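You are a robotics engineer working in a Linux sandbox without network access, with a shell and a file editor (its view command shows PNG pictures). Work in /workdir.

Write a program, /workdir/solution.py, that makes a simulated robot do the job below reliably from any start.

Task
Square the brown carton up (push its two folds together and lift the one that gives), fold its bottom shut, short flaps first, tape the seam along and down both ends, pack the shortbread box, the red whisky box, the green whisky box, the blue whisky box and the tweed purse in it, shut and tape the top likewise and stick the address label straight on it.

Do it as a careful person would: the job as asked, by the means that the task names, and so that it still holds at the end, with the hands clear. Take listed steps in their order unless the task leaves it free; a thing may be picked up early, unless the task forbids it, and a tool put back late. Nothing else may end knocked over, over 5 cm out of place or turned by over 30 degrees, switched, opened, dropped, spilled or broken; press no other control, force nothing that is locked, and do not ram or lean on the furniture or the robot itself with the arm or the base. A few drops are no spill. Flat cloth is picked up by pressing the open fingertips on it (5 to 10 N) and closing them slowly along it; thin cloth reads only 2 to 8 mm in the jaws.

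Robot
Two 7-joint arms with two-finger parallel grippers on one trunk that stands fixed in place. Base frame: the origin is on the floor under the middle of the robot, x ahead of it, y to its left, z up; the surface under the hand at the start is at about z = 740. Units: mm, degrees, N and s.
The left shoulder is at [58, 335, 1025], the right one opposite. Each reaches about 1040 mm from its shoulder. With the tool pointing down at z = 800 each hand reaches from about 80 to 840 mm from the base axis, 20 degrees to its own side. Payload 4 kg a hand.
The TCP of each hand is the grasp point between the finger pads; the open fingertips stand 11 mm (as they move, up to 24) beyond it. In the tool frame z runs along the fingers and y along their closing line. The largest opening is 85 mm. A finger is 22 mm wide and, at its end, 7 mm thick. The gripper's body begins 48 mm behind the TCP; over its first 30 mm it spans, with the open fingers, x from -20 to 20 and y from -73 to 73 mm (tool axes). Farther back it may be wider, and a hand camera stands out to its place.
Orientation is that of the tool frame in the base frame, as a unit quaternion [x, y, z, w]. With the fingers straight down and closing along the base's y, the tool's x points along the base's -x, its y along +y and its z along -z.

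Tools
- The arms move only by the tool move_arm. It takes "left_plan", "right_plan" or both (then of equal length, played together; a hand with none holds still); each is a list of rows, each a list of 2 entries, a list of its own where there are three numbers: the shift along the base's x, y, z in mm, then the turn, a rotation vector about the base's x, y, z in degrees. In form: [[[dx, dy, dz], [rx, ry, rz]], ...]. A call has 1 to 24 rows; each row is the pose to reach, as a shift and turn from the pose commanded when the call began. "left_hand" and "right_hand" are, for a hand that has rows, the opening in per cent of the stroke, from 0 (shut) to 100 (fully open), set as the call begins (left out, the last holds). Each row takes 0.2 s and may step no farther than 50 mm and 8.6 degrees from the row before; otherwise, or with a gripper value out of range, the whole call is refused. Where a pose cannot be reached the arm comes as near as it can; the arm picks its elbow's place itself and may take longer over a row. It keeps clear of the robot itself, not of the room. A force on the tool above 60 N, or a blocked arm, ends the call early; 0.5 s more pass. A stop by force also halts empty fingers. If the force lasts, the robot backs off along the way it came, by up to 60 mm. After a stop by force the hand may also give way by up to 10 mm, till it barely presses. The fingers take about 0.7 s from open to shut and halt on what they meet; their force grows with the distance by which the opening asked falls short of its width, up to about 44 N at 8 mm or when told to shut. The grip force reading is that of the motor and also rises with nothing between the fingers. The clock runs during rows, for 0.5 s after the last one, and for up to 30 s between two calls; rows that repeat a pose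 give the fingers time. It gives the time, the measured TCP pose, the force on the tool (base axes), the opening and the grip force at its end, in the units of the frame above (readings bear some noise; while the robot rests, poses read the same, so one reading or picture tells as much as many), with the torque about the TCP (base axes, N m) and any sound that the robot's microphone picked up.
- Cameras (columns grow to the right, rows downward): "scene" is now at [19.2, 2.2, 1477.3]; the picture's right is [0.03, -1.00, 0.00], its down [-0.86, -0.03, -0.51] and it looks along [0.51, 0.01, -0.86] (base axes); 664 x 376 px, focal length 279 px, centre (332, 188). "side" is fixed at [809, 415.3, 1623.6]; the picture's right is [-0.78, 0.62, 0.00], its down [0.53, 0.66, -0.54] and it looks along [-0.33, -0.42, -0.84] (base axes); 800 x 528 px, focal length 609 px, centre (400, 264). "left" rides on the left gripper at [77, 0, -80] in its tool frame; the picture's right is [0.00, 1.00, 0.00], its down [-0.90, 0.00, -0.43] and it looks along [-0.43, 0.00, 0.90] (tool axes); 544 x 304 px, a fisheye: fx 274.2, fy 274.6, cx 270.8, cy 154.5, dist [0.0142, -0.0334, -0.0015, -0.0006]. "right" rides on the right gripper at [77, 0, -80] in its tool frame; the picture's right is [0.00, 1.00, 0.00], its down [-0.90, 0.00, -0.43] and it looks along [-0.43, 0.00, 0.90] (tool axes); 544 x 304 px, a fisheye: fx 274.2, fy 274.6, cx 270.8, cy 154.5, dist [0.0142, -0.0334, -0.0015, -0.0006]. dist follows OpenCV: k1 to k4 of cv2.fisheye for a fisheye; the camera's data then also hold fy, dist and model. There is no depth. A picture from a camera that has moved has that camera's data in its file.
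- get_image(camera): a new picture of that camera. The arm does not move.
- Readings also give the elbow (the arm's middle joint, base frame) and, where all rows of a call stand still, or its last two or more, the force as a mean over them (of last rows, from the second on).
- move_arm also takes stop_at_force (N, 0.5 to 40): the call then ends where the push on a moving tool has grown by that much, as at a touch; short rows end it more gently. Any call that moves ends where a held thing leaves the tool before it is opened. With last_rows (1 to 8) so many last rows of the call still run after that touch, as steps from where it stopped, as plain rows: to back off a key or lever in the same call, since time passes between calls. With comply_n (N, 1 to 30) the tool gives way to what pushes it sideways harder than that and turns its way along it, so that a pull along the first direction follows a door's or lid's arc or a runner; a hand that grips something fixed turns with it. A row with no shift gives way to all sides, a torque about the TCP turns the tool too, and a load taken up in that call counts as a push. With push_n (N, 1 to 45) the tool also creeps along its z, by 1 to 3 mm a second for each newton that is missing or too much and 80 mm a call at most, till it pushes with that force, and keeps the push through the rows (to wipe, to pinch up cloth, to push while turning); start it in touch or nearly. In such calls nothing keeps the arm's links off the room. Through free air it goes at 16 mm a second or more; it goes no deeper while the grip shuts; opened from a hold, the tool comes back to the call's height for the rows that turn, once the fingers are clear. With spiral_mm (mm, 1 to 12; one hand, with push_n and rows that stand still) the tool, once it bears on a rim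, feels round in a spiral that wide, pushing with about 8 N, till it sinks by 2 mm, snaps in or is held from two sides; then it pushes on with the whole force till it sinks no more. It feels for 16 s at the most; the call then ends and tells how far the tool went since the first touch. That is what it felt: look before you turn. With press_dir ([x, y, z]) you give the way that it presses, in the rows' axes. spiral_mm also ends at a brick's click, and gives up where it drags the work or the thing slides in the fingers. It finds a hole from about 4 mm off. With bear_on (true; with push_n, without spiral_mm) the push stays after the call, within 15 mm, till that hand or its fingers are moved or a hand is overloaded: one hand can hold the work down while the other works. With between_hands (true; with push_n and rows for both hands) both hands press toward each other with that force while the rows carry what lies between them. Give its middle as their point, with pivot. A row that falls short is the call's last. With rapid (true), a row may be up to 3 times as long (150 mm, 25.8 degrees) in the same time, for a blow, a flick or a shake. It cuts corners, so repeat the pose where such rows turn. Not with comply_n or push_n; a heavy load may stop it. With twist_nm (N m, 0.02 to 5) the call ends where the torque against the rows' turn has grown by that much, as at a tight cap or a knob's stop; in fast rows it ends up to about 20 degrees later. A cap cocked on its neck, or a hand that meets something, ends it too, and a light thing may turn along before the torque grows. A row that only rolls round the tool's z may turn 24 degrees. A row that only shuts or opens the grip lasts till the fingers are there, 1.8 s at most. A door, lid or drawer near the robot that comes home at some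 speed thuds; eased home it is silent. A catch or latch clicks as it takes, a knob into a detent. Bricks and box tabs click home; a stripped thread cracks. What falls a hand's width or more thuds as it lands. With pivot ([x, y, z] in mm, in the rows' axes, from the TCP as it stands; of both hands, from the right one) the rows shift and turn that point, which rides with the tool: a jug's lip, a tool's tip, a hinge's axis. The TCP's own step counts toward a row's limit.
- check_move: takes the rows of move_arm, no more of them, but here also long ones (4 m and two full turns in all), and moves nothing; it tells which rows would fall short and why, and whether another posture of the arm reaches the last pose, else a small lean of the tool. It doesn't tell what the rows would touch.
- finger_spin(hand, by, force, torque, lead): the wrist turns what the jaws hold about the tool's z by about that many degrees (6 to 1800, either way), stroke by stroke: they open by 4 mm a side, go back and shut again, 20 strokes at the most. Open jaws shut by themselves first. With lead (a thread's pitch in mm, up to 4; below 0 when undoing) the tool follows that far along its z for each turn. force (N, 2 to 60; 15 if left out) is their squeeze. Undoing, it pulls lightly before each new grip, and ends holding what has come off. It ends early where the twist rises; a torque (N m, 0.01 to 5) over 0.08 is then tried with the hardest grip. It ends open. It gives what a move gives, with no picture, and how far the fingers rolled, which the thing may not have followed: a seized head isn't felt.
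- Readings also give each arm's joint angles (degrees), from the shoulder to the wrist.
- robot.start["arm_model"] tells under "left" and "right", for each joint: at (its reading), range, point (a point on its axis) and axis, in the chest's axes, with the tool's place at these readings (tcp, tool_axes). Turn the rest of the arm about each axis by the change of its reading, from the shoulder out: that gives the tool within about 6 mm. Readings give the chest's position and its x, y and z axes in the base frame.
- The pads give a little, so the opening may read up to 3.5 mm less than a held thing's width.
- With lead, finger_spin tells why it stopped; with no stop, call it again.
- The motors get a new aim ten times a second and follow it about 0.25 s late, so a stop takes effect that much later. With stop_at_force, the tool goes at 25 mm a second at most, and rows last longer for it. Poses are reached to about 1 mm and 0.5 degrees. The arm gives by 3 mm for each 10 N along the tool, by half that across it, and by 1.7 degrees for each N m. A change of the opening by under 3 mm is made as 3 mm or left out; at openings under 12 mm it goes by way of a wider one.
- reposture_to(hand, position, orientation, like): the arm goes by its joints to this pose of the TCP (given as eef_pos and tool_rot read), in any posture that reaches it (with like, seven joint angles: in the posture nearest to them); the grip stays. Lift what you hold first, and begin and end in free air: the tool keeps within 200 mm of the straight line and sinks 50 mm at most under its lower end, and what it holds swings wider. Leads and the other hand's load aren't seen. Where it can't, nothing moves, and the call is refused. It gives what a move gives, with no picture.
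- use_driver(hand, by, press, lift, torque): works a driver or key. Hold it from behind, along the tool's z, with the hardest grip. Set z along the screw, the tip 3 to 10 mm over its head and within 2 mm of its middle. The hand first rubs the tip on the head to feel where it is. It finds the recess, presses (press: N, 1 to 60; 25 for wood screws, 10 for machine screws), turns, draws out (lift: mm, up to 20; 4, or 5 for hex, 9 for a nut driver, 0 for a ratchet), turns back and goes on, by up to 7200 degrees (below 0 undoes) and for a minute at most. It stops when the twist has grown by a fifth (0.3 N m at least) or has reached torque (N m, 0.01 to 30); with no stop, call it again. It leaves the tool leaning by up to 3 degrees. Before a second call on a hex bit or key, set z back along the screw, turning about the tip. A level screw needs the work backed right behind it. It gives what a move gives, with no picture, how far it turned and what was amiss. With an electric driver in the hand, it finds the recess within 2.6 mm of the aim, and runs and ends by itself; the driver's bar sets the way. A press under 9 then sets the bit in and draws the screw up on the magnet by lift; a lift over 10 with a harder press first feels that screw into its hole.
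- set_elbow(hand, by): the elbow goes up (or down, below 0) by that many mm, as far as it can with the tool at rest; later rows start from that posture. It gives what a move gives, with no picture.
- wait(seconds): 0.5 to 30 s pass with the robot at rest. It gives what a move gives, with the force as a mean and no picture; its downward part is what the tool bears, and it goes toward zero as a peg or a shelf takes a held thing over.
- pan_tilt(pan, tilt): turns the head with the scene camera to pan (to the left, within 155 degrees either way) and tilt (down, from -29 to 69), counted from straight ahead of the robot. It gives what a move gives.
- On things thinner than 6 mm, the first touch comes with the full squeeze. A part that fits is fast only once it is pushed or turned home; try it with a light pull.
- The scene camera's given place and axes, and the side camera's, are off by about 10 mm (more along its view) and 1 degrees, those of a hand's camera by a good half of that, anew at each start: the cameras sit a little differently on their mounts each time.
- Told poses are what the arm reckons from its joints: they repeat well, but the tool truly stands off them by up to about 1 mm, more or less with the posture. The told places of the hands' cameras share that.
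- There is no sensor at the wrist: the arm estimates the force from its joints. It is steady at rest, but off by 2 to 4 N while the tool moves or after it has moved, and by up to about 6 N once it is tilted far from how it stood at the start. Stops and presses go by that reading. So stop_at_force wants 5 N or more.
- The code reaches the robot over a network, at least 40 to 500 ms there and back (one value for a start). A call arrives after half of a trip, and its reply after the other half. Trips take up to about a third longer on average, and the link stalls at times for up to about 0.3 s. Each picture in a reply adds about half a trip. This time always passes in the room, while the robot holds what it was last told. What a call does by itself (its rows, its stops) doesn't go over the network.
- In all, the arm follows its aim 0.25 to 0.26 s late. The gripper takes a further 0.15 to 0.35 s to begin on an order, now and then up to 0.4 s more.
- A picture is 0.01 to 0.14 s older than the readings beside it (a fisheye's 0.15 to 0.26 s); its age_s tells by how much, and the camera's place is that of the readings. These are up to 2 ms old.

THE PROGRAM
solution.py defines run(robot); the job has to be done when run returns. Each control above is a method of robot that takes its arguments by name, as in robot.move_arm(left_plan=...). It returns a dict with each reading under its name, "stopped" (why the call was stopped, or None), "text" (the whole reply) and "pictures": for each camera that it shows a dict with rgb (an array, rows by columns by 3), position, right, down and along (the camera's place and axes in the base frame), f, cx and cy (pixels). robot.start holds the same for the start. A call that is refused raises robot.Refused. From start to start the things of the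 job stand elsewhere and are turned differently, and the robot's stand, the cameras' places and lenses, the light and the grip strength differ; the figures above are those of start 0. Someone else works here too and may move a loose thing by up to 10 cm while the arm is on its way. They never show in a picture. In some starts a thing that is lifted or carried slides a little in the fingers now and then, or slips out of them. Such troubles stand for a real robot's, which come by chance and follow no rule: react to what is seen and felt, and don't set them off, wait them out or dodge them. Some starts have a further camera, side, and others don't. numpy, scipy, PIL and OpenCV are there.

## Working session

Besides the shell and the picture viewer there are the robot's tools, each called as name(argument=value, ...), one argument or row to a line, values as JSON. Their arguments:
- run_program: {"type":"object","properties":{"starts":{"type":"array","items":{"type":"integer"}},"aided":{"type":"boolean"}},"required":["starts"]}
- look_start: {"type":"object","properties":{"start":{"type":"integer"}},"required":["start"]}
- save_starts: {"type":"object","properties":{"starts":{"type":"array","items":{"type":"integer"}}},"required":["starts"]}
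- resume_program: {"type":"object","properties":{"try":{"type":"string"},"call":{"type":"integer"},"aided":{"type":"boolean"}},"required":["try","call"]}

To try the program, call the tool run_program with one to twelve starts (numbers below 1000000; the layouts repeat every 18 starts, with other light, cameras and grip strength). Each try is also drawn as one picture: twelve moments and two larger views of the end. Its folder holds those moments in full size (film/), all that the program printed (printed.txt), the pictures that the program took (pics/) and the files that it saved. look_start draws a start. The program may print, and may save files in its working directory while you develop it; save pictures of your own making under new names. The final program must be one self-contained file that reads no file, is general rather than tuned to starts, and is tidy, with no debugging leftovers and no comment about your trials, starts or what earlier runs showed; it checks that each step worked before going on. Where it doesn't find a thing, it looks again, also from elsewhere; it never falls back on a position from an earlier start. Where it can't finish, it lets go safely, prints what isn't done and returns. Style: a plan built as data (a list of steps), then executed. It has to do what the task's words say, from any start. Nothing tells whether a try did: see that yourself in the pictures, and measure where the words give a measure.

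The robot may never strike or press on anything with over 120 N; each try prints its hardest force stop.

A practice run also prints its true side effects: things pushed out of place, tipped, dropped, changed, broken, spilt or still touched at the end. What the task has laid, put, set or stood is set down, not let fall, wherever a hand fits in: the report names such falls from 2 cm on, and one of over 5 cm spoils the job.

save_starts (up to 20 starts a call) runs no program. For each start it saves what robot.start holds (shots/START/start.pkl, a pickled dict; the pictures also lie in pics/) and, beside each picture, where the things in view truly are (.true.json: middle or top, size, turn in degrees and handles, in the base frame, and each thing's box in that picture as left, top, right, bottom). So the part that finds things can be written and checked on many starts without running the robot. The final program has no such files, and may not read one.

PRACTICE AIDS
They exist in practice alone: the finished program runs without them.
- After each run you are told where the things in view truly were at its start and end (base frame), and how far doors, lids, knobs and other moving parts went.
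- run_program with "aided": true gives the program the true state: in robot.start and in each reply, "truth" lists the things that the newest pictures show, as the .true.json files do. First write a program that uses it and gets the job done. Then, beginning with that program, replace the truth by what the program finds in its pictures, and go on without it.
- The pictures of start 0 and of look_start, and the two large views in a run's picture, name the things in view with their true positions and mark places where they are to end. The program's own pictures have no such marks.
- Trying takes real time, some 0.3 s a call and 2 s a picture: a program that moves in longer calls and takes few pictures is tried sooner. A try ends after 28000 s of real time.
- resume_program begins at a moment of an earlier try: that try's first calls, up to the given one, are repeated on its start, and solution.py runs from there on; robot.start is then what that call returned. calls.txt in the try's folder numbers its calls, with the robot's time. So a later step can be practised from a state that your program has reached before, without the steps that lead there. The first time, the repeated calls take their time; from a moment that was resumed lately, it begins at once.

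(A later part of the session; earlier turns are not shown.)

```bash
cd /workdir && sed -n 420,830p src/c_job.py
```

```text
        taping = self.rate("right", [over_seam(self.top(), *p) @ GUN_GRIP for p in tape_way(self.top())])[0]
        self.grip(right=42)
        self.travel("right", raised(self.gun @ GUN_GRIP, 90), *self.gun_lift(GUN_GRIP), then=taping[:1])
        self.find_gun(within=25)
        grasp = self.gun @ GUN_GRIP
        self.move(right=[raised(grasp, 60), grasp], step=20)
        self.grip(right=0)
        if abs(self.width("right") - 22) > 4:
            self.grip(right=50)
            raise Trouble("the fingers have missed the gun's handle")
        self.in_hand = GUN_GRIP
        self.load["right"] = [gun_balls(self.in_hand)]
        self.move(right=self.gun_lift(GUN_GRIP), step=14, degrees=5)

    def gun_lift(self, grip):
        """The hand's way up. Held level the gun would droop, so its head stays on the table till it hangs."""
        free, way = self.gun_stage(), []
        for part, yaw, roll, swing in ((0, 0, 0, 0), (0.4, 0, 14, 10), (0.8, 0, 30, 23), (1, 0, 48, 38), (1, -13, 60, 56)):
            gun = between(self.gun, free, part) @ pose(rot=turn(Z, yaw) @ turn(X, roll) @ turn(Z, -swing))
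            gun[2, 3] = TABLE + 2 + 29 * cos(roll) + 12 * sin(roll)
            way.append(gun @ grip)
        return way + [free @ pose((-20, 45, 110), turn(Z, -26) @ turn(X, 74) @ turn(Z, -72)) @ grip]

    def return_gun(self):
        self.gun = self.gun_spot.copy()
        way = self.gun_lift(self.in_hand)[::-1]
        self.travel("right", *way)
        self.move(right=way[1:], step=14, degrees=5)
        self.move(right=raised(way[-1], -3), step=2)
        self.load["right"], self.in_hand = [], None
        self.grip(right=42)
        self.move(right=raised(self.aim["right"], 100), step=25)

    def put_gun_away(self):
        if not carry_out(self, "put the gun away", [(Job.take_gun,), (Job.return_gun,)], 3):
            raise Trouble("the gun is not in its place")

    def leave_label_free(self):
        """Chooses a spot for the gun, nearer than its own if need be, that lets a hand get at the label."""
        centres = np.array([[at(p, HAND_BALLS[:, :3]) for p in self.label_path(yaw, 1)] for yaw in LABEL_YAWS])

        def room(gun):
            return min(10, (distance_to(gun_blocks(gun), centres) - HAND_BALLS[:, 3]).min((1, 2)).max())

        self.gun_spot = max((shifted(self.gun_home, -by * self.room[:3, 0]) for by in (0, 30, 70, 100, 130)), key=room)

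    def put_gun_back(self):
        self.gun_spot = self.gun_home
        if self.in_hand is None:
            self.find_gun()
        if self.in_hand is not None or sum(norm(d) for d in difference(self.gun, self.gun_home)) > 42:
            self.put_gun_away()

    def gun_pose(self, *place):
        return over_seam(self.top(), *place) @ self.in_hand

    def roller(self):
        return (inv(self.top()) @ self.tool("right") @ inv(self.in_hand))[[0, 2], 3]

    def holding_path(self, lean, side):
        """The left hand's poses to straddle the seam's near end (3), change to the left flap (4) and leave (1)."""
        straddle = touching(vec(-85, 0, 0), axes(vec(sin(lean), 0, -cos(lean)), -X), -Z, 70)
        hold = touching(vec(0, 55, 0), axes(vec(0, -sin(35), -cos(35)), turn(Z, side) @ -X), -Z)
        return [self.top() @ shifted(p, by) for p, by in (
            (straddle, 80 * Z), (straddle, 40 * Z), (straddle, Z), (straddle, 25 * Z), (straddle, (0, 90, 25)),
            (hold, (0, 20, 25)), (hold, 8 * Z), (hold, (0, 30, 70)))]

    def hold_seam(self):
        lane = [b for p in tape_way(self.top())[-4:] for b in gun_blocks(over_seam(self.top(), *p))]
        self.holding = min(product((15, 25, 6), (0, -30)),
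                           key=lambda c: self.rate("left", self.holding_path(*c), lane=lane)[1][0])
        self.grip(left=70)
        self.travel("left", *self.holding_path(*self.holding), lane=lane)
        self.find_carton(within=15)
        self.move(left=self.holding_path(*self.holding)[1:3], step=10)
        self.move(left=self.aim["left"], hold=5, push_n=18, press_dir=[0, 0, -1], bear_on=True)
        self.upper_flaps()[:] = 90, 90
        self.find_carton(within=40)

    def tape_path(self):
        return [self.gun_pose(*p) for p in tape_way(self.top())]

    def tape_ready(self):
        self.find_carton()
        self.travel("right", *self.tape_path())
        self.find_held_gun()
        slide, droop = difference(GUN_GRIP, self.in_hand)
        if norm(slide) > 12 or norm(droop) > 8:
            self.return_gun()
            raise Moved("the gun has slid in the fingers")

    def roll(self, *places, **options):
        """Takes the roller slowly through places (along, height, pitch)."""
        self.move(right=[self.gun_pose(*p) for p in places], step=5, degrees=3, **options)

    def press_wall(self, along, height, pitch):
        """Brings the roller against an end wall, till it pushes well or begins to pry the fingers apart.

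        Gives the place at which to end a stroke: a weak grip keeps up its push only while it gives way."""
        outward = np.sign(along)
        self.roll((along + 9 * outward, height, pitch), (along + 4 * outward, height, pitch), hold=2)
        self.aim["right"] = self.tool("right")
        free, width = self.force("right"), self.width("right")
        for along in along - outward * vec(3, 6, 9, 12):
            self.roll((along, height, pitch), hold=2)
            push = outward * (self.force("right") - free) @ self.top()[:3, 0]
            print("wall", round(along, 1), round(push, 1), round(self.width("right") - width, 1), self.roller())
            if push > 5.5 or self.width("right") > width + 0.7:
                break
        return along - outward * np.clip(7 - push, 0, 4)

    def tape(self):
        self.find_held_gun()
        self.upper_flaps()[:] = FOLDED  # till the tape is seen to hold them down
        self.move(right=[self.tape_path()[1], self.gun_pose(146, -30, 62, 50), self.gun_pose(140, -38, 56)], step=25)
        along = self.press_wall(125, -38, 56)
        self.roll((along, -6, 56), (124, 13, 56), (117, 21, 64), (102, 20, 86), (102, 16, 86), hold=2)
        press = dict(push_n=float(np.clip(13 + self.force("right")[2], 6, 15)), press_dir=[0, 0, -1])
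        self.roll((102, 16, 86), hold=7, **press)
        self.roll((-5, self.roller()[1], 86), hold=2, **press)
        self.hold_flap()
        self.roll((-102, self.roller()[1], 96), hold=2, **press)
        height = self.roller()[1] - 12
        self.roll((-112, height + 14, 104), (-130, height + 12, 115), (-134, height + 8, 140))
        along = self.press_wall(-125, height - 9, 158)
        self.roll((along, height - 44, 158))
        print(self.roller(), self.force("right"), self.width("right"))
        for pitch in (130, 123, 116):
            self.roll((min(along + 1, -116), height - 44, pitch), hold=2)
            if "snap" in self.state["text"]:
                break
        self.move(right=self.tape_path()[-2:], step=12)
        self.move(left=self.holding_path(*self.holding)[7], step=20)

    def hold_flap(self):
        path = self.holding_path(*self.holding)
        self.move(left=path[3], step=15)
        self.move(left=path[4:7], left_width=0)
        self.move(left=raised(path[6], -5), hold=6, push_n=18, press_dir=[0, 0, -1], bear_on=True)

    # ------------------------------------------------------------ packing

    def in_carton(self, name):
        return distance_to([block(self.carton, -HALF, HALF)], self.things[name][:3, 3]) < 0

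    def packing_path(self, name, pick_side, put_side, slant):
        """Poses above a thing, on it, lifted, above the carton and in it."""
        (_, width, height), (lower_at, _, floor), place = GOODS[name], PACKING[name], self.things[name]
        lean, depth = turn(Y, slant[0]), min(19, height - 3 - (width / 2 + 5) * abs(sin(slant[1])))
        grasp = place @ tip_pose(Z * (height / 2 - depth), turn(X, slant[1]) @ axes(-Z, pick_side * X) @ lean, width)
        put = self.top() @ tip_pose(vec(lower_at, 0, floor + height - depth), axes(-Z, put_side * Y) @ lean, width)
        nearer = np.clip(max(place[0, 3] - 670, place[0, 3] - self.room[0, 3] - 380), 0, 80)
        return [shifted(grasp, (-nearer / 4, 0, 180 if self.in_carton(name) else 80)), grasp, shifted(grasp, (-nearer, 0, 200)),
                raised(put, 93 - floor), put]

    def draw_clear(self, name):
        """Slides a thing under the fingertips to where they have room on both its sides, if they have none."""
        half, blocks = vec(*GOODS[name]) / 2, self.fixed_blocks() + self.carton_blocks() + self.others(name)
        rim = at(self.things[name], edge_points(half, 15)[0] * (1, 1, 0))
        fingers = at(self.things[name], list(product((-11, 0, 11), (half[1] + 20, -half[1] - 20), [0])))
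        if distance_to(blocks, fingers).min() > -2 or self.in_carton(name):
            return

        def merit(by):
            gaps = [distance_to(blocks, rim + part * by).min() for part in (0, 0.3, 0.6, 1)]
            return distance_to(blocks, fingers + by).min() + 2 * min(0, min(gaps) - min(3, gaps[0])) - norm(by) / 20

        def paths(hand, side):
            on_top = self.things[name] @ tip_pose(Z * half[2], axes(-Z, side * Y), 36)
            return {hand: [raised(on_top, 110), raised(on_top, 4), on_top, shifted(on_top, shift)]}

        shift = max(vec(*product(range(-70, 71, 10), range(-70, 71, 10), [0])), key=merit)
        h, side = self.easiest(paths, HANDS, (1, -1), avoid=self.carton_blocks())
        self.park(HANDS[h == "left"])
        self.grip(**{h: 36})
        self.travel(h, *paths(h, side)[h])
        self.find_thing(name, within=25)
        _, ready, on_top, end = paths(h, side)[h]
        self.move(**{h: ready}, step=20)
        self.move(**{h: [on_top] * 5 + [end]}, step=6, push_n=7, press_dir=[0, 0, -1])
        self.move(**{h: raised(self.aim[h], 130)}, step=25)
        self.things[name] = shifted(self.things[name], shift)
        self.find_thing(name)

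    def take_thing(self, name):
        if any(self.load.values()):
            return
        self.find_carton()
        self.find_thing(name)
        self.draw_clear(name)

        def paths(hand, *way):
            return {hand: self.packing_path(name, *way)}

        walls = [] if self.in_carton(name) else self.carton_blocks()
        hands = HANDS[:1 if self.things[name][1, 3] > 100 else 2]
        for slants in ([(0, 0)], [(12, 0), (0, 9), (0, -9)], [(20, 0), (14, 12), (14, -12), (0, 17), (0, -17)]):
            h, *way = self.taken = self.easiest(paths, hands, (1, -1), (1, -1), slants, avoid=walls)
            if self.awkwardness(paths(h, *way), walls) < 150:
                break
        self.park(HANDS[h == "left"])
        self.grip(**{h: GOODS[name][1] + 22})
        self.travel(h, *self.packing_path(name, *way))
        self.find_thing(name, within=25)
        _, grasp, lifted = self.packing_path(name, *way)[:3]
        self.move(**{h: [raised(grasp, 45), grasp]}, step=20)
        self.grip(**{h: GOODS[name][1] - 4})
        print("grip", self.state[h + "_gripper_force"], self.width(h))
        if self.state[h + "_gripper_force"] < 4:
            raise Trouble(f"the fingers have missed the {name}")
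        self.load[h] = [vec((35, 0, 20, 30), (-35, 0, 20, 30))]
        self.move(**{h: [raised(grasp, 45), lifted]}, step=30)

    def put_thing(self, name):
        """Lowers a thing into the carton, crosswise, and moves it along, which shoves its neighbour aside."""
        (_, width, height), (lower_at, shove_to, floor), (h, *way) = GOODS[name], PACKING[name], self.taken
        self.find_carton()
        self.move(**{h: self.packing_path(name, *way)[3]}, step=30)
        self.find_carton(within=15)
        above, put = self.packing_path(name, *way)[3:]
        self.things[name] = self.top() @ pose((lower_at, 0, floor + height / 2), turn(Z, 90))
        self.move(**{h: [above, raised(put, 25)]}, step=30)
        shove = self.top()[:3, 0] * (shove_to - lower_at)
        if shove.any():
            self.move(**{h: [raised(put, 9), shifted(raised(put, 9), shove)]}, step=8)
        self.move(**{h: shifted(raised(put, -6), shove)}, step=3, stop_at_force=6, may_stop=True)
        if self.tool(h)[2, 3] > put[2, 3] + 18:
            raise Trouble(f"the {name} does not go down")
        self.load[h] = []
        self.grip(**{h: width + 8})
        self.move(**{h: raised(self.aim[h], 93 - floor)}, step=30)
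        upper_face = product(shove_to + vec(-12, -6, 0, 6, 12), range(-36, 37, 6), [floor + height])
        if self.shows_colour(name.split()[0], at(self.top(), list(upper_face))) < 0.12:
            raise Trouble(f"the {name} is not in the carton")
        del self.things[name]

    # ------------------------------------------------------------ the label

    def label_path(self, yaw, side):
        grasp = self.label @ label_grip(yaw, side)
        return [raised(grasp @ pose(-50 * Z), 70), grasp @ pose(-45 * Z), grasp @ pose(-22 * Z), grasp]

    def take_label(self):
        if self.load["right"]:
            return
        self.find_label()
        for yaws in (LABEL_YAWS[:-1], LABEL_YAWS):
            choice = self.easiest(lambda *way: {"right": self.label_path(*way)}, yaws, (1, -1))
            if self.awkwardness({"right": self.label_path(*choice)}) < 120:
                break
        self.grip(right=24)
        self.travel("right", *self.label_path(*choice))
        self.find_label(within=20)
        self.move(right=self.label_path(*choice)[1], step=15)
        for margin in (7, 10, 13):
            self.label_grip = label_grip(*choice, margin)
            grasp = self.label @ self.label_grip
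            self.move(right=grasp, step=8)
            self.grip(right=0)
            if self.width("right") < 2.3:
                self.load["right"] = [vec((0, 0, 60, 60))]
                self.move(right=[raised(grasp, 20), raised(grasp, 80)], step=6)
                return
            self.grip(right=24)
        self.move(right=self.label_path(*choice)[1], step=8)
        raise Trouble("the fingers catch the label's stand")

    def stick_label(self):
        self.find_carton()

        def target(yaw):
            return self.top() @ pose(rot=turn(Z, yaw)) @ pose((0, 35, 0))

        def paths(yaw):
            return {"right": [target(yaw) @ pose((along - 42, 0, height), turn(Y, dip)) @ pose(42 * X) @ self.label_grip
                              for along, height, dip in ((14, 115, 0), (14, 58, 8), (7, 27, 22))]}

        def pads(along, height, side):
            label = target(yaw)
            rot = axes(-label[:3, 0] * sin(15) - Z * cos(15), side * label[:3, 0])
            return touching(at(label, (along, -2, height)), rot, -Z, 36)

        yaw, = self.easiest(paths, (0, 180))
        side, = self.easiest(lambda s: {"left": [pads(130, 90, s), pads(40, 0, s), pads(-50, 0, s)]}, (1, -1))
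        press = dict(push_n=12, press_dir=[0, 0, -1])
        self.grip(left=36)
        self.travel("left", pads(130, 90, side), pads(40, 0, side), pads(-50, 0, side))
        self.travel("right", *paths(yaw)["right"])
        self.find_carton(within=30)
        self.find_held_label()
        self.load["right"] = []
        _, low, laid = paths(yaw)["right"]
        self.move(right=low, step=15)
        self.move(right=laid, step=4)
        self.move(left=[pads(44, 40, side), pads(44, 6, side)], step=20)
        self.move(left=pads(44, 2, side), hold=6, bear_on=True, **press)
        self.grip(right=14)
        self.move(right=laid @ pose((0, 0, -60)), step=6)
        self.move(right=raised(low @ pose((0, 0, -90)), 50))
        for along in (*np.linspace(34, -50, 9), 52):
            self.move(left=[raised(self.aim["left"], 12), pads(along, 10, side), pads(along, 2, side)], step=10)
            self.move(left=self.aim["left"], hold=8, **press)
        self.move(left=raised(self.aim["left"], 100), step=20)
        self.label_spot = target(yaw)

    # ------------------------------------------------------------ mishaps

    def back_off(self):
        """Lifts the hands clear after a mishap, with what they still hold."""
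        for h in HANDS:
            if self.load[h] and (self.state[h + "_gripper_force"] < 4 or self.in_hand is not None and self.width(h) < 10):
                self.load[h], self.in_hand, self.gun_fell = [], None, self.in_hand is not None
            self.aim[h] = self.tool(h)
            self.move(**{h: raised(self.aim[h], np.clip(TABLE + 260 - self.aim[h][2, 3], 0, 200))}, step=15, may_stop=True)

    def let_go(self):
        """Puts down what is held and takes the hands away."""
        if self.in_hand is not None:
            self.return_gun()
        for h in HANDS:
            if self.load[h]:
                down = TABLE + 25 - self.aim[h][2, 3]
                self.move(**{h: raised(self.aim[h], down)}, stop_at_force=8, may_stop=True)
                self.load[h] = []
                self.grip(**{h: self.width(h) + 12})
        self.back_off()
        self.park(*HANDS)


def label_grip(yaw, side, margin=7):
    """The hand's pose on the label's near left corner, with this margin to the plate that it lies on."""
    ahead = turn(Z, yaw) @ vec(cos(6), 0, -sin(6))
    return tip_pose(vec(-32 - margin + 11 * sin(yaw), 15, -1), axes(ahead, side * np.cross(Z, ahead)))


def gun_blocks(gun):
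    return [block(gun, (-295, 24, -29), (-160, 45, 20)), block(gun, (-60, -12, -29), (12, 50, 29)),
            block(gun, (-158, 35, -29), (-50, 85, 29)), block(gun, (-135, 8, -29), (-75, 112, 29))]


def gun_balls(grip):
    balls = vec((0, 4, 0, 30), (-50, 30, 0, 36), (-104, 60, 0, 58), (-235, 34, 0, 18), (-283, 34, 0, 18))
    return np.c_[at(inv(grip), balls[:, :3]), balls[:, 3]]


def over_seam(top, along, height, pitch, aside=0):
    """The gun's pose with its roller at this place over the seam, along which it runs towards the robot."""
    return pose(at(top, (along, -aside, height)), axes(-top[:3, 1], -top[:3, 0] * cos(pitch) - Z * sin(pitch)))


def tape_way(top):
    """The roller's places, roughly: beside the carton, up its far wall, along the seam, down the near wall and away."""
    table = TABLE - top[2, 3]
    return [(30, table + 165, 85, 135), (138, table + 135, 72, 112), (140, -38, 56), (125, 14, 56), (102, 14, 86),
            (-5, 12, 86), (-108, 12, 100), (-134, -9, 158), (-122, -46, 158), (-142, -40, 120), (-140, 40, 110)]


GUN_GRIP = pose((-184, 34.5, -1), axes(vec(-sin(20), 0, -cos(20)), -X))
PACKING = {  # counted from the middle of the top: where along the seam a thing goes down, where it ends, its floor
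    "shortbread box": (-39, -39, -100.5), "red whisky box": (32, -16, -104), "green whisky box": (39, 39, -100.5),
    "blue whisky box": (-38, -38, -65), "tweed purse": (30, 30, -65)}
FOLDED = 89, 53  # the angles at which the short and the long flaps rest once they have been folded
LABEL_YAWS = (-20, -30, -45, -60, -75)  # the directions in which a hand may come to the label
TAPING = [(Job.keep_taping_room,), (Job.take_gun,), (Job.tape_ready,), (Job.hold_seam,), (Job.tape,),
          (Job.put_gun_away,), (Job.check_tape,)]

PLAN = [  # steps, each with its actions; a step that goes wrong is begun again
    ("find the things", (Job.survey,)),
    ("square the carton up", (Job.lay_flat,), (Job.square_up,), (Job.check_square,)),
    ("turn its bottom up", (Job.roll_over, 90, (20, 27, 35, 45), (-45, -30, -15, -5))),
    ("fold the short bottom flaps", (Job.bend, False, (0, 100), 1), (Job.check_flaps, 50, 0)),
    ("crease them", (Job.bend, False, (0, 152), 20), (Job.check_flaps, 89, 0, 0.15)),
    ("turn the bottom seam lengthwise", (Job.place_for_tape, (65, 80), 20)),
    ("fold the long bottom flaps", (Job.bend, True, (0, 91), 8), (Job.check_flaps, *FOLDED)),
    ("tape the bottom", *TAPING),
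    ("lay the carton on its side", (Job.roll_over, -90, (20, 27, 35), (-75, -60, -45))),
    ("stand it upright", (Job.roll_over, -90, (20, 27, 35, 42), (-85, -75, -60), 8)),
    ("spread the long top flaps", (Job.bend, True, (0, -60), 4), (Job.check_flaps, 0, -33)),
    *[(f"pack the {name}", (Job.take_thing, name), (Job.put_thing, name)) for name in GOODS],
    ("fold the top shut", (Job.shut_top,), (Job.check_flaps, *FOLDED)),
    ("turn the top seam lengthwise", (Job.place_for_tape, (50, 65), 10)),
    ("tape the top", (Job.leave_label_free,), *TAPING),
    ("turn the parcel for the label", (Job.place_for_label,)),
    ("stick the label on", (Job.take_label,), (Job.stick_label,)),
    ("put the gun back", (Job.put_gun_back,)),
    ("check the label", (Job.check_label,)),
]


def carry_out(job, step, actions, tries=4):
    for _ in range(tries):
        try:
            for action, *arguments in actions:
                action(job, *arguments)
            return True
        except Moved as news:
            print(f"{step}: {news}")
        except (Trouble, job.robot.Refused) as trouble:
            print(f"{step}: {trouble}")
            job.back_off()
    return False


def run(robot):
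    job = Job(robot)
    for k, (step, *actions) in enumerate(PLAN):
        if not carry_out(job, step, actions):
            carry_out(job, "let go", [(Job.let_go,)], 2)
            print("Not done:", "; ".join(step for step, *_ in PLAN[k:]))
            return
    print("The parcel is packed, taped and labelled.")
```

```bash
cd /workdir && cat src/a_core.py
```

```text
import re
from itertools import product

import cv2
import numpy as np
from scipy import ndimage
from scipy.spatial.transform import Rotation

X, Y, Z = np.eye(3)
HANDS = ("left", "right")
CAMERAS = ("scene", *HANDS)
SIDE = {"left": 1, "right": -1}
TABLE = 740.0
FURNITURE = [  # corners, counted from the table's front edge: depth, to the left, height
    ((0, -1200, -100), (900, 1200, 0)), ((690, -1200, 0), (900, 1200, 1200)),  # table and wall
    ((372, -400, 460), (900, -95, 580)), ((535, -180, 350), (900, 140, 410)),  # wall lamps
    ((425, 440, 0), (900, 1200, 275)), ((255, 400, 0), (900, 1200, 80)),  # other people's work
    ((255, 620, 0), (900, 1200, 220)), ((40, -1200, 0), (340, -400, 50)),
    ((175, -1200, 0), (340, -408, 148)), ((80, -1200, 0), (900, -660, 340))]
LONG, SHORT, FLAP, CARD = 220.0, 150.0, 75.0, 3.0  # the carton, inside its walls
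HALF = np.array([LONG / 2 + CARD, SHORT / 2 + CARD, 50.5])
GOODS = {"shortbread box": (110, 55, 36), "red whisky box": (110, 36, 36), "green whisky box": (110, 36, 36),
         "blue whisky box": (110, 36, 36), "tweed purse": (90, 56, 24)}


class Trouble(Exception):
    """A step did not work out."""


class Moved(Trouble):
    """A thing is no longer where the hands were about to take it."""


# ---------------------------------------------------------------- geometry

def vec(*v):
    return np.array(v, float)


def norm(v):
    return np.linalg.norm(v, axis=-1)


def unit(v):
    return v / norm(v)[..., None]


def sin(deg):
    return np.sin(np.radians(deg))


def cos(deg):
    return np.cos(np.radians(deg))


def wrap(deg, period=360):
    return (deg + period / 2) % period - period / 2


def turn(axis, deg):
    return Rotation.from_rotvec(unit(axis) * np.radians(deg)).as_matrix()


def axes(z, x):
    """Axes with this z, and with x as near to the given x as may be."""
    z = unit(z)
    x = unit(x - z * (x @ z))
    return np.c_[x, np.cross(z, x), z]


def pose(p=(0, 0, 0), rot=np.eye(3)):
    out = np.eye(4)
    out[:3, :3], out[:3, 3] = rot, p
    return out


def flat_pose(x, y, yaw, z=TABLE):
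    return pose((x, y, z), turn(Z, yaw))


def yaw_of(frame):
    return np.degrees(np.arctan2(frame[1, 0], frame[0, 0]))


def shifted(frame, by):
    return pose(by) @ frame


def at(frame, points):
    return np.asarray(points, float) @ frame[:3, :3].T + frame[:3, 3]


def inv(frame):
    return np.linalg.inv(frame)


def difference(a, b):
    """Shift (mm) and rotation vector (degrees) that lead from pose a to pose b."""
    spin = Rotation.from_matrix(b[:3, :3] @ a[:3, :3].T).as_rotvec()
    return b[:3, 3] - a[:3, 3], np.degrees(spin)


def between(a, b, part):
    shift, spin = difference(a, b)
    rot = Rotation.from_rotvec(np.radians(spin) * part).as_matrix()
    return pose(a[:3, 3] + shift * part, rot @ a[:3, :3])


def subdivide(paths, step, degrees):
    """Cuts paths of equal length into rows that stay in step with one another."""
    rows = [[] for _ in paths]
    for i in range(1, len(paths[0])):
        legs = [difference(p[i - 1], p[i]) for p in paths]
        n = max(1, *(int(np.ceil(max(norm(s) / step, norm(r) / degrees) - 1e-6)) for s, r in legs))
        for out, p in zip(rows, paths):
            out += [between(p[i - 1], p[i], (j + 1) / n) for j in range(n)]
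    return rows


def tip_reach(width):
    """How far the fingertips stand beyond the TCP at this opening."""
    return 23.5 - 0.92 * (56.9 - np.sqrt(57.15 ** 2 - (width / 2 - 5) ** 2))


def tip_pose(point, rot, width=0):
    """The tool's pose with the middle between its fingertips at this point."""
    return pose(point - rot[:, 2] * tip_reach(width), rot)


def viewpoint(eye, target, up):
    """The tool's pose in which its camera looks from eye at target."""
    along = unit(target - eye)
    return pose(eye, axes(along, np.cross(along, up))) @ inv(pose((77, 0, -80), axes(vec(-0.43, 0, 0.9), Y)))


# ---------------------------------------------------------------- arm model

LOW = vec(-175, -126, -175, 12, -175, -117, -175)
HIGH = vec(175, 126, 175, 145, 175, 117, 175)
SENSE = {"left": vec(-1, 1, 1, 1, 1, 1, 1), "right": vec(1, 1, -1, 1, -1, 1, -1)}
SHOULDER = {"left": vec(60, 330, 1025), "right": vec(60, -330, 1025)}
UPPER_ARM, FOREARM, HAND = 420.8, 314.4, 309.5
FLANGE = np.diag([-1.0, -1.0, 1.0])
HAND_BALLS = np.array([  # x, y, z and radius in the tool frame
    (0, 30, 0, 22), (0, -30, 0, 22), (0, 48, -55, 26), (0, -48, -55, 26), (0, 0, -85, 42),
    (78, 0, -97, 26), (-36, 0, -103, 26), (55, 22, -155, 34), (55, -22, -155, 34),
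    (0, 0, -135, 42), (0, 0, -190, 46), (0, 0, -250, 48)], float)


def joint_turn(angle, about_y):
    c, s, o, i = np.cos(angle), np.sin(angle), 0 * angle, 0 * angle + 1
    terms = [c, o, s, o, i, o, -s, o, c] if about_y else [c, -s, o, s, c, o, o, o, i]
    return np.stack(terms, -1).reshape(np.shape(angle) + (3, 3))


def forward(hand, q):
    """TCP, tool axes, elbow, wrist and joint axes for any array of postures."""
    angle = np.radians(q) * SENSE[hand]
    rot, links, joint_axes = np.eye(3), [], []
    for j in range(7):
        rot = rot @ joint_turn(angle[..., j], j % 2)
        links.append(rot[..., 2])
        joint_axes.append(rot[..., 1 if j % 2 else 2] * SENSE[hand][j])
    elbow = SHOULDER[hand] + UPPER_ARM * links[1]
    wrist = elbow + FOREARM * links[3]
    return wrist + HAND * links[6], rot @ FLANGE, elbow, wrist, np.stack(joint_axes, -2)


def tool_at(hand, q):
    return pose(*forward(hand, q)[:2])


def postures(hand, goal, step=6):
    """All postures within the joint ranges that give this pose, one per step of the elbow."""
    span = goal[:3, 3] - HAND * goal[:3, 2] - SHOULDER[hand]
    d = norm(span)
    bend = (d * d - UPPER_ARM ** 2 - FOREARM ** 2) / (2 * UPPER_ARM * FOREARM)
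    if abs(bend) > 1:
        return np.zeros((0, 7))
    swing = np.radians(np.arange(-180, 180, step))[:, None]
    ring = axes(span, Z + 1e-6 * X)
    along = (UPPER_ARM ** 2 + d * d - FOREARM ** 2) / (2 * d)
    out = np.sqrt(UPPER_ARM ** 2 - along ** 2) * (np.cos(swing) * ring[:, 0] + np.sin(swing) * ring[:, 1])
    upper = (along * ring[:, 2] + out) / UPPER_ARM
    fore = (span - upper * UPPER_ARM) / FOREARM
    q4 = np.full(len(upper), np.arccos(bend))
    q2, q1 = np.arccos(np.clip(upper[:, 2], -1, 1)), np.arctan2(upper[:, 1], upper[:, 0])
    rot = joint_turn(q1, 0) @ joint_turn(q2, 1)
    local = np.einsum("nji,nj->ni", rot, fore)
    q3 = np.arctan2(local[:, 1], local[:, 0])
    rest = (rot @ joint_turn(q3, 0) @ joint_turn(q4, 1)).transpose(0, 2, 1) @ goal[:3, :3] @ FLANGE
    found = []
    for s in (1, -1):
        q5 = np.arctan2(s * rest[:, 1, 2], s * rest[:, 0, 2])
        q6 = s * np.arccos(np.clip(rest[:, 2, 2], -1, 1))
        q7 = np.arctan2(s * rest[:, 2, 1], -s * rest[:, 2, 0])
        found.append(np.degrees(np.stack([q1, q2, q3, q4, q5, q6, q7], -1)) * SENSE[hand])
    q = np.concatenate(found)
    return q[joint_margin(q) >= 0]


def follow(hand, q, rows):
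    """The postures through which rows take the arm, and by how much it misses them."""
    track, miss = [q], np.zeros(q.shape[:-1])
    for row in rows:
        for _ in range(3):
            tcp, rot, elbow, wrist, joint_axes = forward(hand, q)
            pivots = np.stack([SHOULDER[hand] + 0 * elbow] * 3 + [elbow] * 2 + [wrist] * 2, -2)
            jac = np.concatenate([np.cross(joint_axes, tcp[..., None, :] - pivots) / 300, joint_axes], -1)
            spin = np.cross(np.swapaxes(rot, -1, -2), row[:3, :3].T).sum(-2) / 2
            error = np.concatenate([(row[:3, 3] - tcp) / 300, spin], -1)
            gram = np.swapaxes(jac, -1, -2) @ jac + 1e-3 * np.eye(6)
            q = q + np.degrees(jac @ np.linalg.solve(gram, error[..., None]))[..., 0]
        track.append(q)
        miss = np.maximum(miss, 300 * norm(error))
    return np.array(track), miss


def joint_margin(q):
    return np.minimum(q - LOW, HIGH - q).min(-1)


def arm_balls(hand, q, load=()):
    """Balls that cover the links (the first ten), the hand and what it holds."""
    tcp, rot, elbow, wrist, _ = forward(hand, q)
    links = [SHOULDER[hand] + (elbow - SHOULDER[hand]) * f for f in (0.35, 0.55, 0.75, 1)]
    links += [elbow + (wrist - elbow) * f for f in (0.22, 0.42, 0.62, 0.8, 1)] + [wrist + 55 * rot[..., 2]]
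    carried = np.vstack([HAND_BALLS, *load])
    held = tcp[..., None, :] + carried[:, :3] @ np.swapaxes(rot, -1, -2)
    radii = np.r_[55, 55, 58, 68, 52, 48, 48, 50, 60, 48, carried[:, 3]]
    return np.concatenate([np.stack(links, -2), held], -2), radii


def block(frame, low, high):
    """An obstacle: the space between two corners given in a frame."""
    low, high = vec(*low), vec(*high)
    return inv(frame @ pose((low + high) / 2)), (high - low) / 2


def distance_to(blocks, points):
    least = np.full(points.shape[:-1], 1e3)
    for into, half in blocks:
        d = np.abs(at(into, points)) - half
        least = np.minimum(least, norm(np.maximum(d, 0)) + np.minimum(d.max(-1), 0))
    return least


OWN_BODY = [block(pose(), (-60, -45, 700), (45, 45, 1420)), block(pose(), (-70, -100, 1420), (70, 100, 1560)),
            block(pose(), (-200, -420, 600), (140, 420, 745))]
OUT_OF_BOUNDS = [block(pose(), (150, -1200, 600), (1200, 1200, TABLE + 40)),
                 block(pose(), (800, -1200, 1250), (1200, 1200, 2000)),
                 block(pose(), (-900, -1200, 1650), (1200, 1200, 2400))]


# ---------------------------------------------------------------- moving the arms

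class Arms:
    """Moves the arms to absolute poses, in postures that keep clear of the obstacles."""

    def __init__(self, robot):
        self.robot, self.state = robot, robot.start
        self.aim = {h: self.tool(h) for h in HANDS}
        self.load = {h: [] for h in HANDS}  # balls that cover what a hand holds
        self.random = np.random.default_rng(0)

    def tool(self, hand):
        return pose(self.state[hand + "_eef_pos"], Rotation.from_quat(self.state[hand + "_tool_rot"]).as_matrix())

    def joints(self, hand):
        return vec(*self.state[hand + "_joint angles"])

    def force(self, hand):
        return vec(*self.state[hand + "_ft_force"])

    def width(self, hand):
        return self.state[hand + "_grip_width"]

    def wait(self, seconds):
        self.state = self.robot.wait(seconds=seconds)

    def grip(self, **widths):
        self.move(**{h: self.aim[h] for h in widths}, **{h + "_width": w for h, w in widths.items()}, hold=3)

    def move(self, left=None, right=None, left_width=None, right_width=None, step=40, degrees=7, hold=0,
             may_stop=False, **options):
        """Runs through the given poses. Returns why it stopped, which is trouble unless may_stop."""
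        goals = {h: g if isinstance(g, list) else [g] for h, g in zip(HANDS, (left, right)) if g is not None}
        rows = subdivide([[self.aim[h], *g] for h, g in goals.items()], step, degrees)
        rows = {h: r + r[-1:] * hold for h, r in zip(goals, rows)}
        grips = {h + "_hand": float(np.clip(w / 0.85, 0, 100))
                 for h, w in zip(HANDS, (left_width, right_width)) if w is not None}
        stopped = None
        while not stopped and all(rows.values()):
            plans = {h + "_plan": [[v.tolist() for v in difference(self.aim[h], row)] for row in r[:24]]
                     for h, r in rows.items()}
            self.state = self.robot.move_arm(**plans, **grips, **options)
            stopped, done, grips = self.state["stopped"], 24, {}
            self.report()
            for h, r in rows.items():
                self.aim[h] = r[:24][-1]
                off = norm(self.aim[h][:3, 3] - self.tool(h)[:3, 3])
                if off > 15 and not stopped and "push_n" not in options:
                    stopped = f"the {h} hand fell short"
                if stopped or "push_n" in options or (off > 2 and norm(self.force(h)) < 5):
                    self.aim[h] = self.tool(h)
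            if stopped and "left the tool" in stopped and not any(self.load[h] for h in rows):
                stopped, done = None, max(1, int(re.search(r"row (\d+)", self.state["text"]).group(1)) - 1)
                done = min(done, len(next(iter(rows.values()))))
                rest = subdivide([[self.aim[h], *r[done:]] for h, r in rows.items()], 49, 8.4)
                rows, done = dict(zip(rows, rest)), 0
            rows = {h: r[done:] for h, r in rows.items()}
        if stopped and not may_stop:
            raise Trouble(stopped)
        return stopped

    def report(self):
        pass

    def gaps(self, hand, q, links_only=False, other_arm=True):
        """For the arm in these postures, the gap between each of its balls and anything else."""
        centres, radii = arm_balls(hand, q, self.load[hand])
        other = HANDS[hand == "left"]
        blocks = OWN_BODY + [block(pose(SHOULDER[other]), (-45, -45, -290), (45, 45, 45))] + self.obstacles()
        if links_only:
            centres, radii = centres[..., :10, :], radii[:10]
        else:
            blocks += OUT_OF_BOUNDS
        gaps = distance_to(blocks, centres)
        own_base = [block(pose(SHOULDER[hand]), (-45, -45, -290), (45, 45, 45))]
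        gaps[..., 6:] = np.minimum(gaps[..., 6:], distance_to(own_base, centres[..., 6:, :]))
        if other_arm:
            theirs, their_radii = arm_balls(other, self.joints(other), self.load[other])
            squares = (centres ** 2).sum(-1)[..., None] - 2 * centres @ theirs.T + (theirs ** 2).sum(-1)
            gaps = np.minimum(gaps, (np.sqrt(np.abs(squares)) - their_radii).min(-1))
        return gaps - radii

    def clearance(self, *arguments, **options):
        return self.gaps(*arguments, **options).min(-1)

    def rate(self, hand, path, push=None, lane=()):
        """Postures to begin a path in, the best first, and their costs; under 100 is sound.

        At the path's end the arm is to be strong along push, and to leave the blocks of lane free."""
        q = postures(hand, path[0])
        if not len(q):
            return q, np.array([1e4])
        track, miss = follow(hand, q, subdivide([path], 45, 9)[0])
        _, rot, elbow, _, joint_axes = forward(hand, track)
        outward = SIDE[hand] * elbow[..., 1]
        cost = 0.25 * np.maximum(0, 24 - joint_margin(track).min(0)) ** 2 + 10 * np.maximum(0, miss - 1)
        cost += 0.08 * np.maximum(0, 35 - self.clearance(hand, track, True, False).min(0)) ** 2
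        cost += 0.1 * np.maximum(0, 330 - outward).max(0) + 0.02 * np.maximum(0, outward - 450).max(0)
        cost += 0.05 * np.maximum(0, 1150 - elbow[..., 2]).max(0) + 0.1 * np.maximum(0, -elbow[..., 0]).max(0)
        cost += 0.5 * np.maximum(0, np.abs(np.diff(track, axis=0)).max((0, 2), initial=0) - 12)
        if lane:
            centres, radii = arm_balls(hand, track[-1])
            cost += 0.05 * np.maximum(0, 50 - (distance_to(lane, centres) - radii)[:, :10].min(1)) ** 2
        if push is not None:
            lever = np.abs(np.cross(joint_axes[-1, :, 4:6], (HAND + 24) * rot[-1, :, None, :, 2]) @ push).max(-1)
            cost += 3 * np.maximum(0, 50 - 9000 / lever)
        order = np.argsort(cost + (0.6 if self.load[hand] else 0.15) * np.abs(q - self.joints(hand)).max(1))
        return q[order], cost[order]

    def route(self, hand, goal):
        """Postures that lead to the goal by straight joint moves which keep clear, or None."""
        ends = np.array([self.joints(hand), goal])
        end_gaps = self.gaps(hand, ends)
        end_gaps = np.minimum(end_gaps, np.maximum(6, end_gaps.min(1, keepdims=True)))

        def free(a, b):
            q = np.linspace(a, b, int(np.abs(a - b).max() / 6) + 4)[1:-1]
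            away = np.abs(q[..., None, :] - ends).max(-1, keepdims=True)
            return (self.gaps(hand, q) >= np.minimum(22, (end_gaps - 4 + 0.6 * away).min(-2))).all((0, -1))

        if free(ends[0], ends[1]):
            return [goal]
        ready = vec(-10, 10, -10 * SIDE[hand], 105, 0, 62, 0)
        trees = [[[q]] for q in ends]
        for spread in (8, 12, 20, 20, 30, 30, 40, 40, 50, 50) * 2:
            seeds = [np.array([branch[-1] for branch in tree]) for tree in trees]
            a, b = (s[self.random.integers(len(s), size=150)] for s in seeds)
            via = a + (b - a) * self.random.uniform(-0.2, 1.2, (150, 1)).clip(0, 1)
            via += (ready - via) * self.random.random((150, 1)) ** 2 * (1, 1, 1, 1, 1, 1, 0)
            via = np.clip(via + self.random.normal(0, spread, via.shape), LOW + 10, HIGH - 10)
            via = via[self.clearance(hand, via) > 25]
            if not len(via):
                continue
            nearest = [norm(via[:, None] - s).argmin(1) for s in seeds]
            linked = [free(s[n], via) for s, n in zip(seeds, nearest)]
            ways = [trees[0][nearest[0][i]] + [via[i]] + trees[1][nearest[1][i]][::-1]
                    for i in np.flatnonzero(linked[0] & linked[1])]
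            if ways:
                way = min(ways, key=lambda w: norm(np.diff(w, axis=0)).sum())
                for i in range(len(way) - 2, 0, -1):
                    if free(way[i - 1], way[i + 1]):
                        del way[i]
                return way[1:]
            for tree, near, ok in zip(trees, nearest, linked):
                tree += [tree[near[i]] + [via[i]] for i in np.flatnonzero(ok)]
        return None

    def reposture(self, hand, q, goal=None, splits=2):
        """A straight joint move, cut into pieces along which the tool stays near a straight line."""
        start = self.joints(hand)
        tcp = forward(hand, np.linspace(start, q, 15))[0]
        bow = norm(tcp - np.linspace(tcp[0], tcp[-1], 15)).max()
        if bow < 150 and tcp[:, 2].min() > min(tcp[0, 2], tcp[-1, 2]) - 30:
            end = tool_at(hand, q) if goal is None else goal
            try:
                self.state = self.robot.reposture_to(hand=hand, position=end[:3, 3].tolist(), like=q.tolist(),
                                                     orientation=Rotation.from_matrix(end[:3, :3]).as_quat().tolist())
            except self.robot.Refused:
                splits -= 1
            else:
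                self.report()
                self.aim[hand] = self.tool(hand)
                if self.state["stopped"]:
                    raise Trouble(self.state["stopped"])
                return goal is not None or norm(forward(hand, self.joints(hand))[2] - forward(hand, q)[2]) < 50
        return splits >= 0 and self.reposture(hand, start + 0.45 * (q - start), None, splits) \
            and self.reposture(hand, q, goal, splits)

    def travel(self, hand, *path, then=(), **needs):
        """Goes to the first pose of a path, in a posture from which the rest of it can be followed."""
        q, cost = self.rate(hand, list(path), **needs)
        if len(then) and len(q):
            cost = cost + 0.8 * np.abs(q - then).max(1)
            q, cost = q[np.argsort(cost)], np.sort(cost)
        for goal in list(q[cost < min(cost[0] + 40, 500)][:3]) * 2 if len(q) else ():
            legs = self.route(hand, goal)
            if legs and all(self.reposture(hand, via) for via in legs[:-1]) and self.reposture(hand, goal, path[0]):
                return
        raise Trouble(f"the {hand} arm finds no way")

    def travel_both(self, paths):
        q = self.rate("left", paths["left"])[0][:1]
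        if (self.clearance("left", q) < np.minimum(10, self.clearance("left", q, other_arm=False))).any():
            self.park("right")
        for h in HANDS:
            self.travel(h, *paths[h])

    def park(self, *hands):
        for h in hands:
            rest = pose((330, SIDE[h] * 400, 1080), axes(-Z, -X))
            if norm(self.tool(h)[:3, 3] - rest[:3, 3]) > 20:
                self.travel(h, rest)
```

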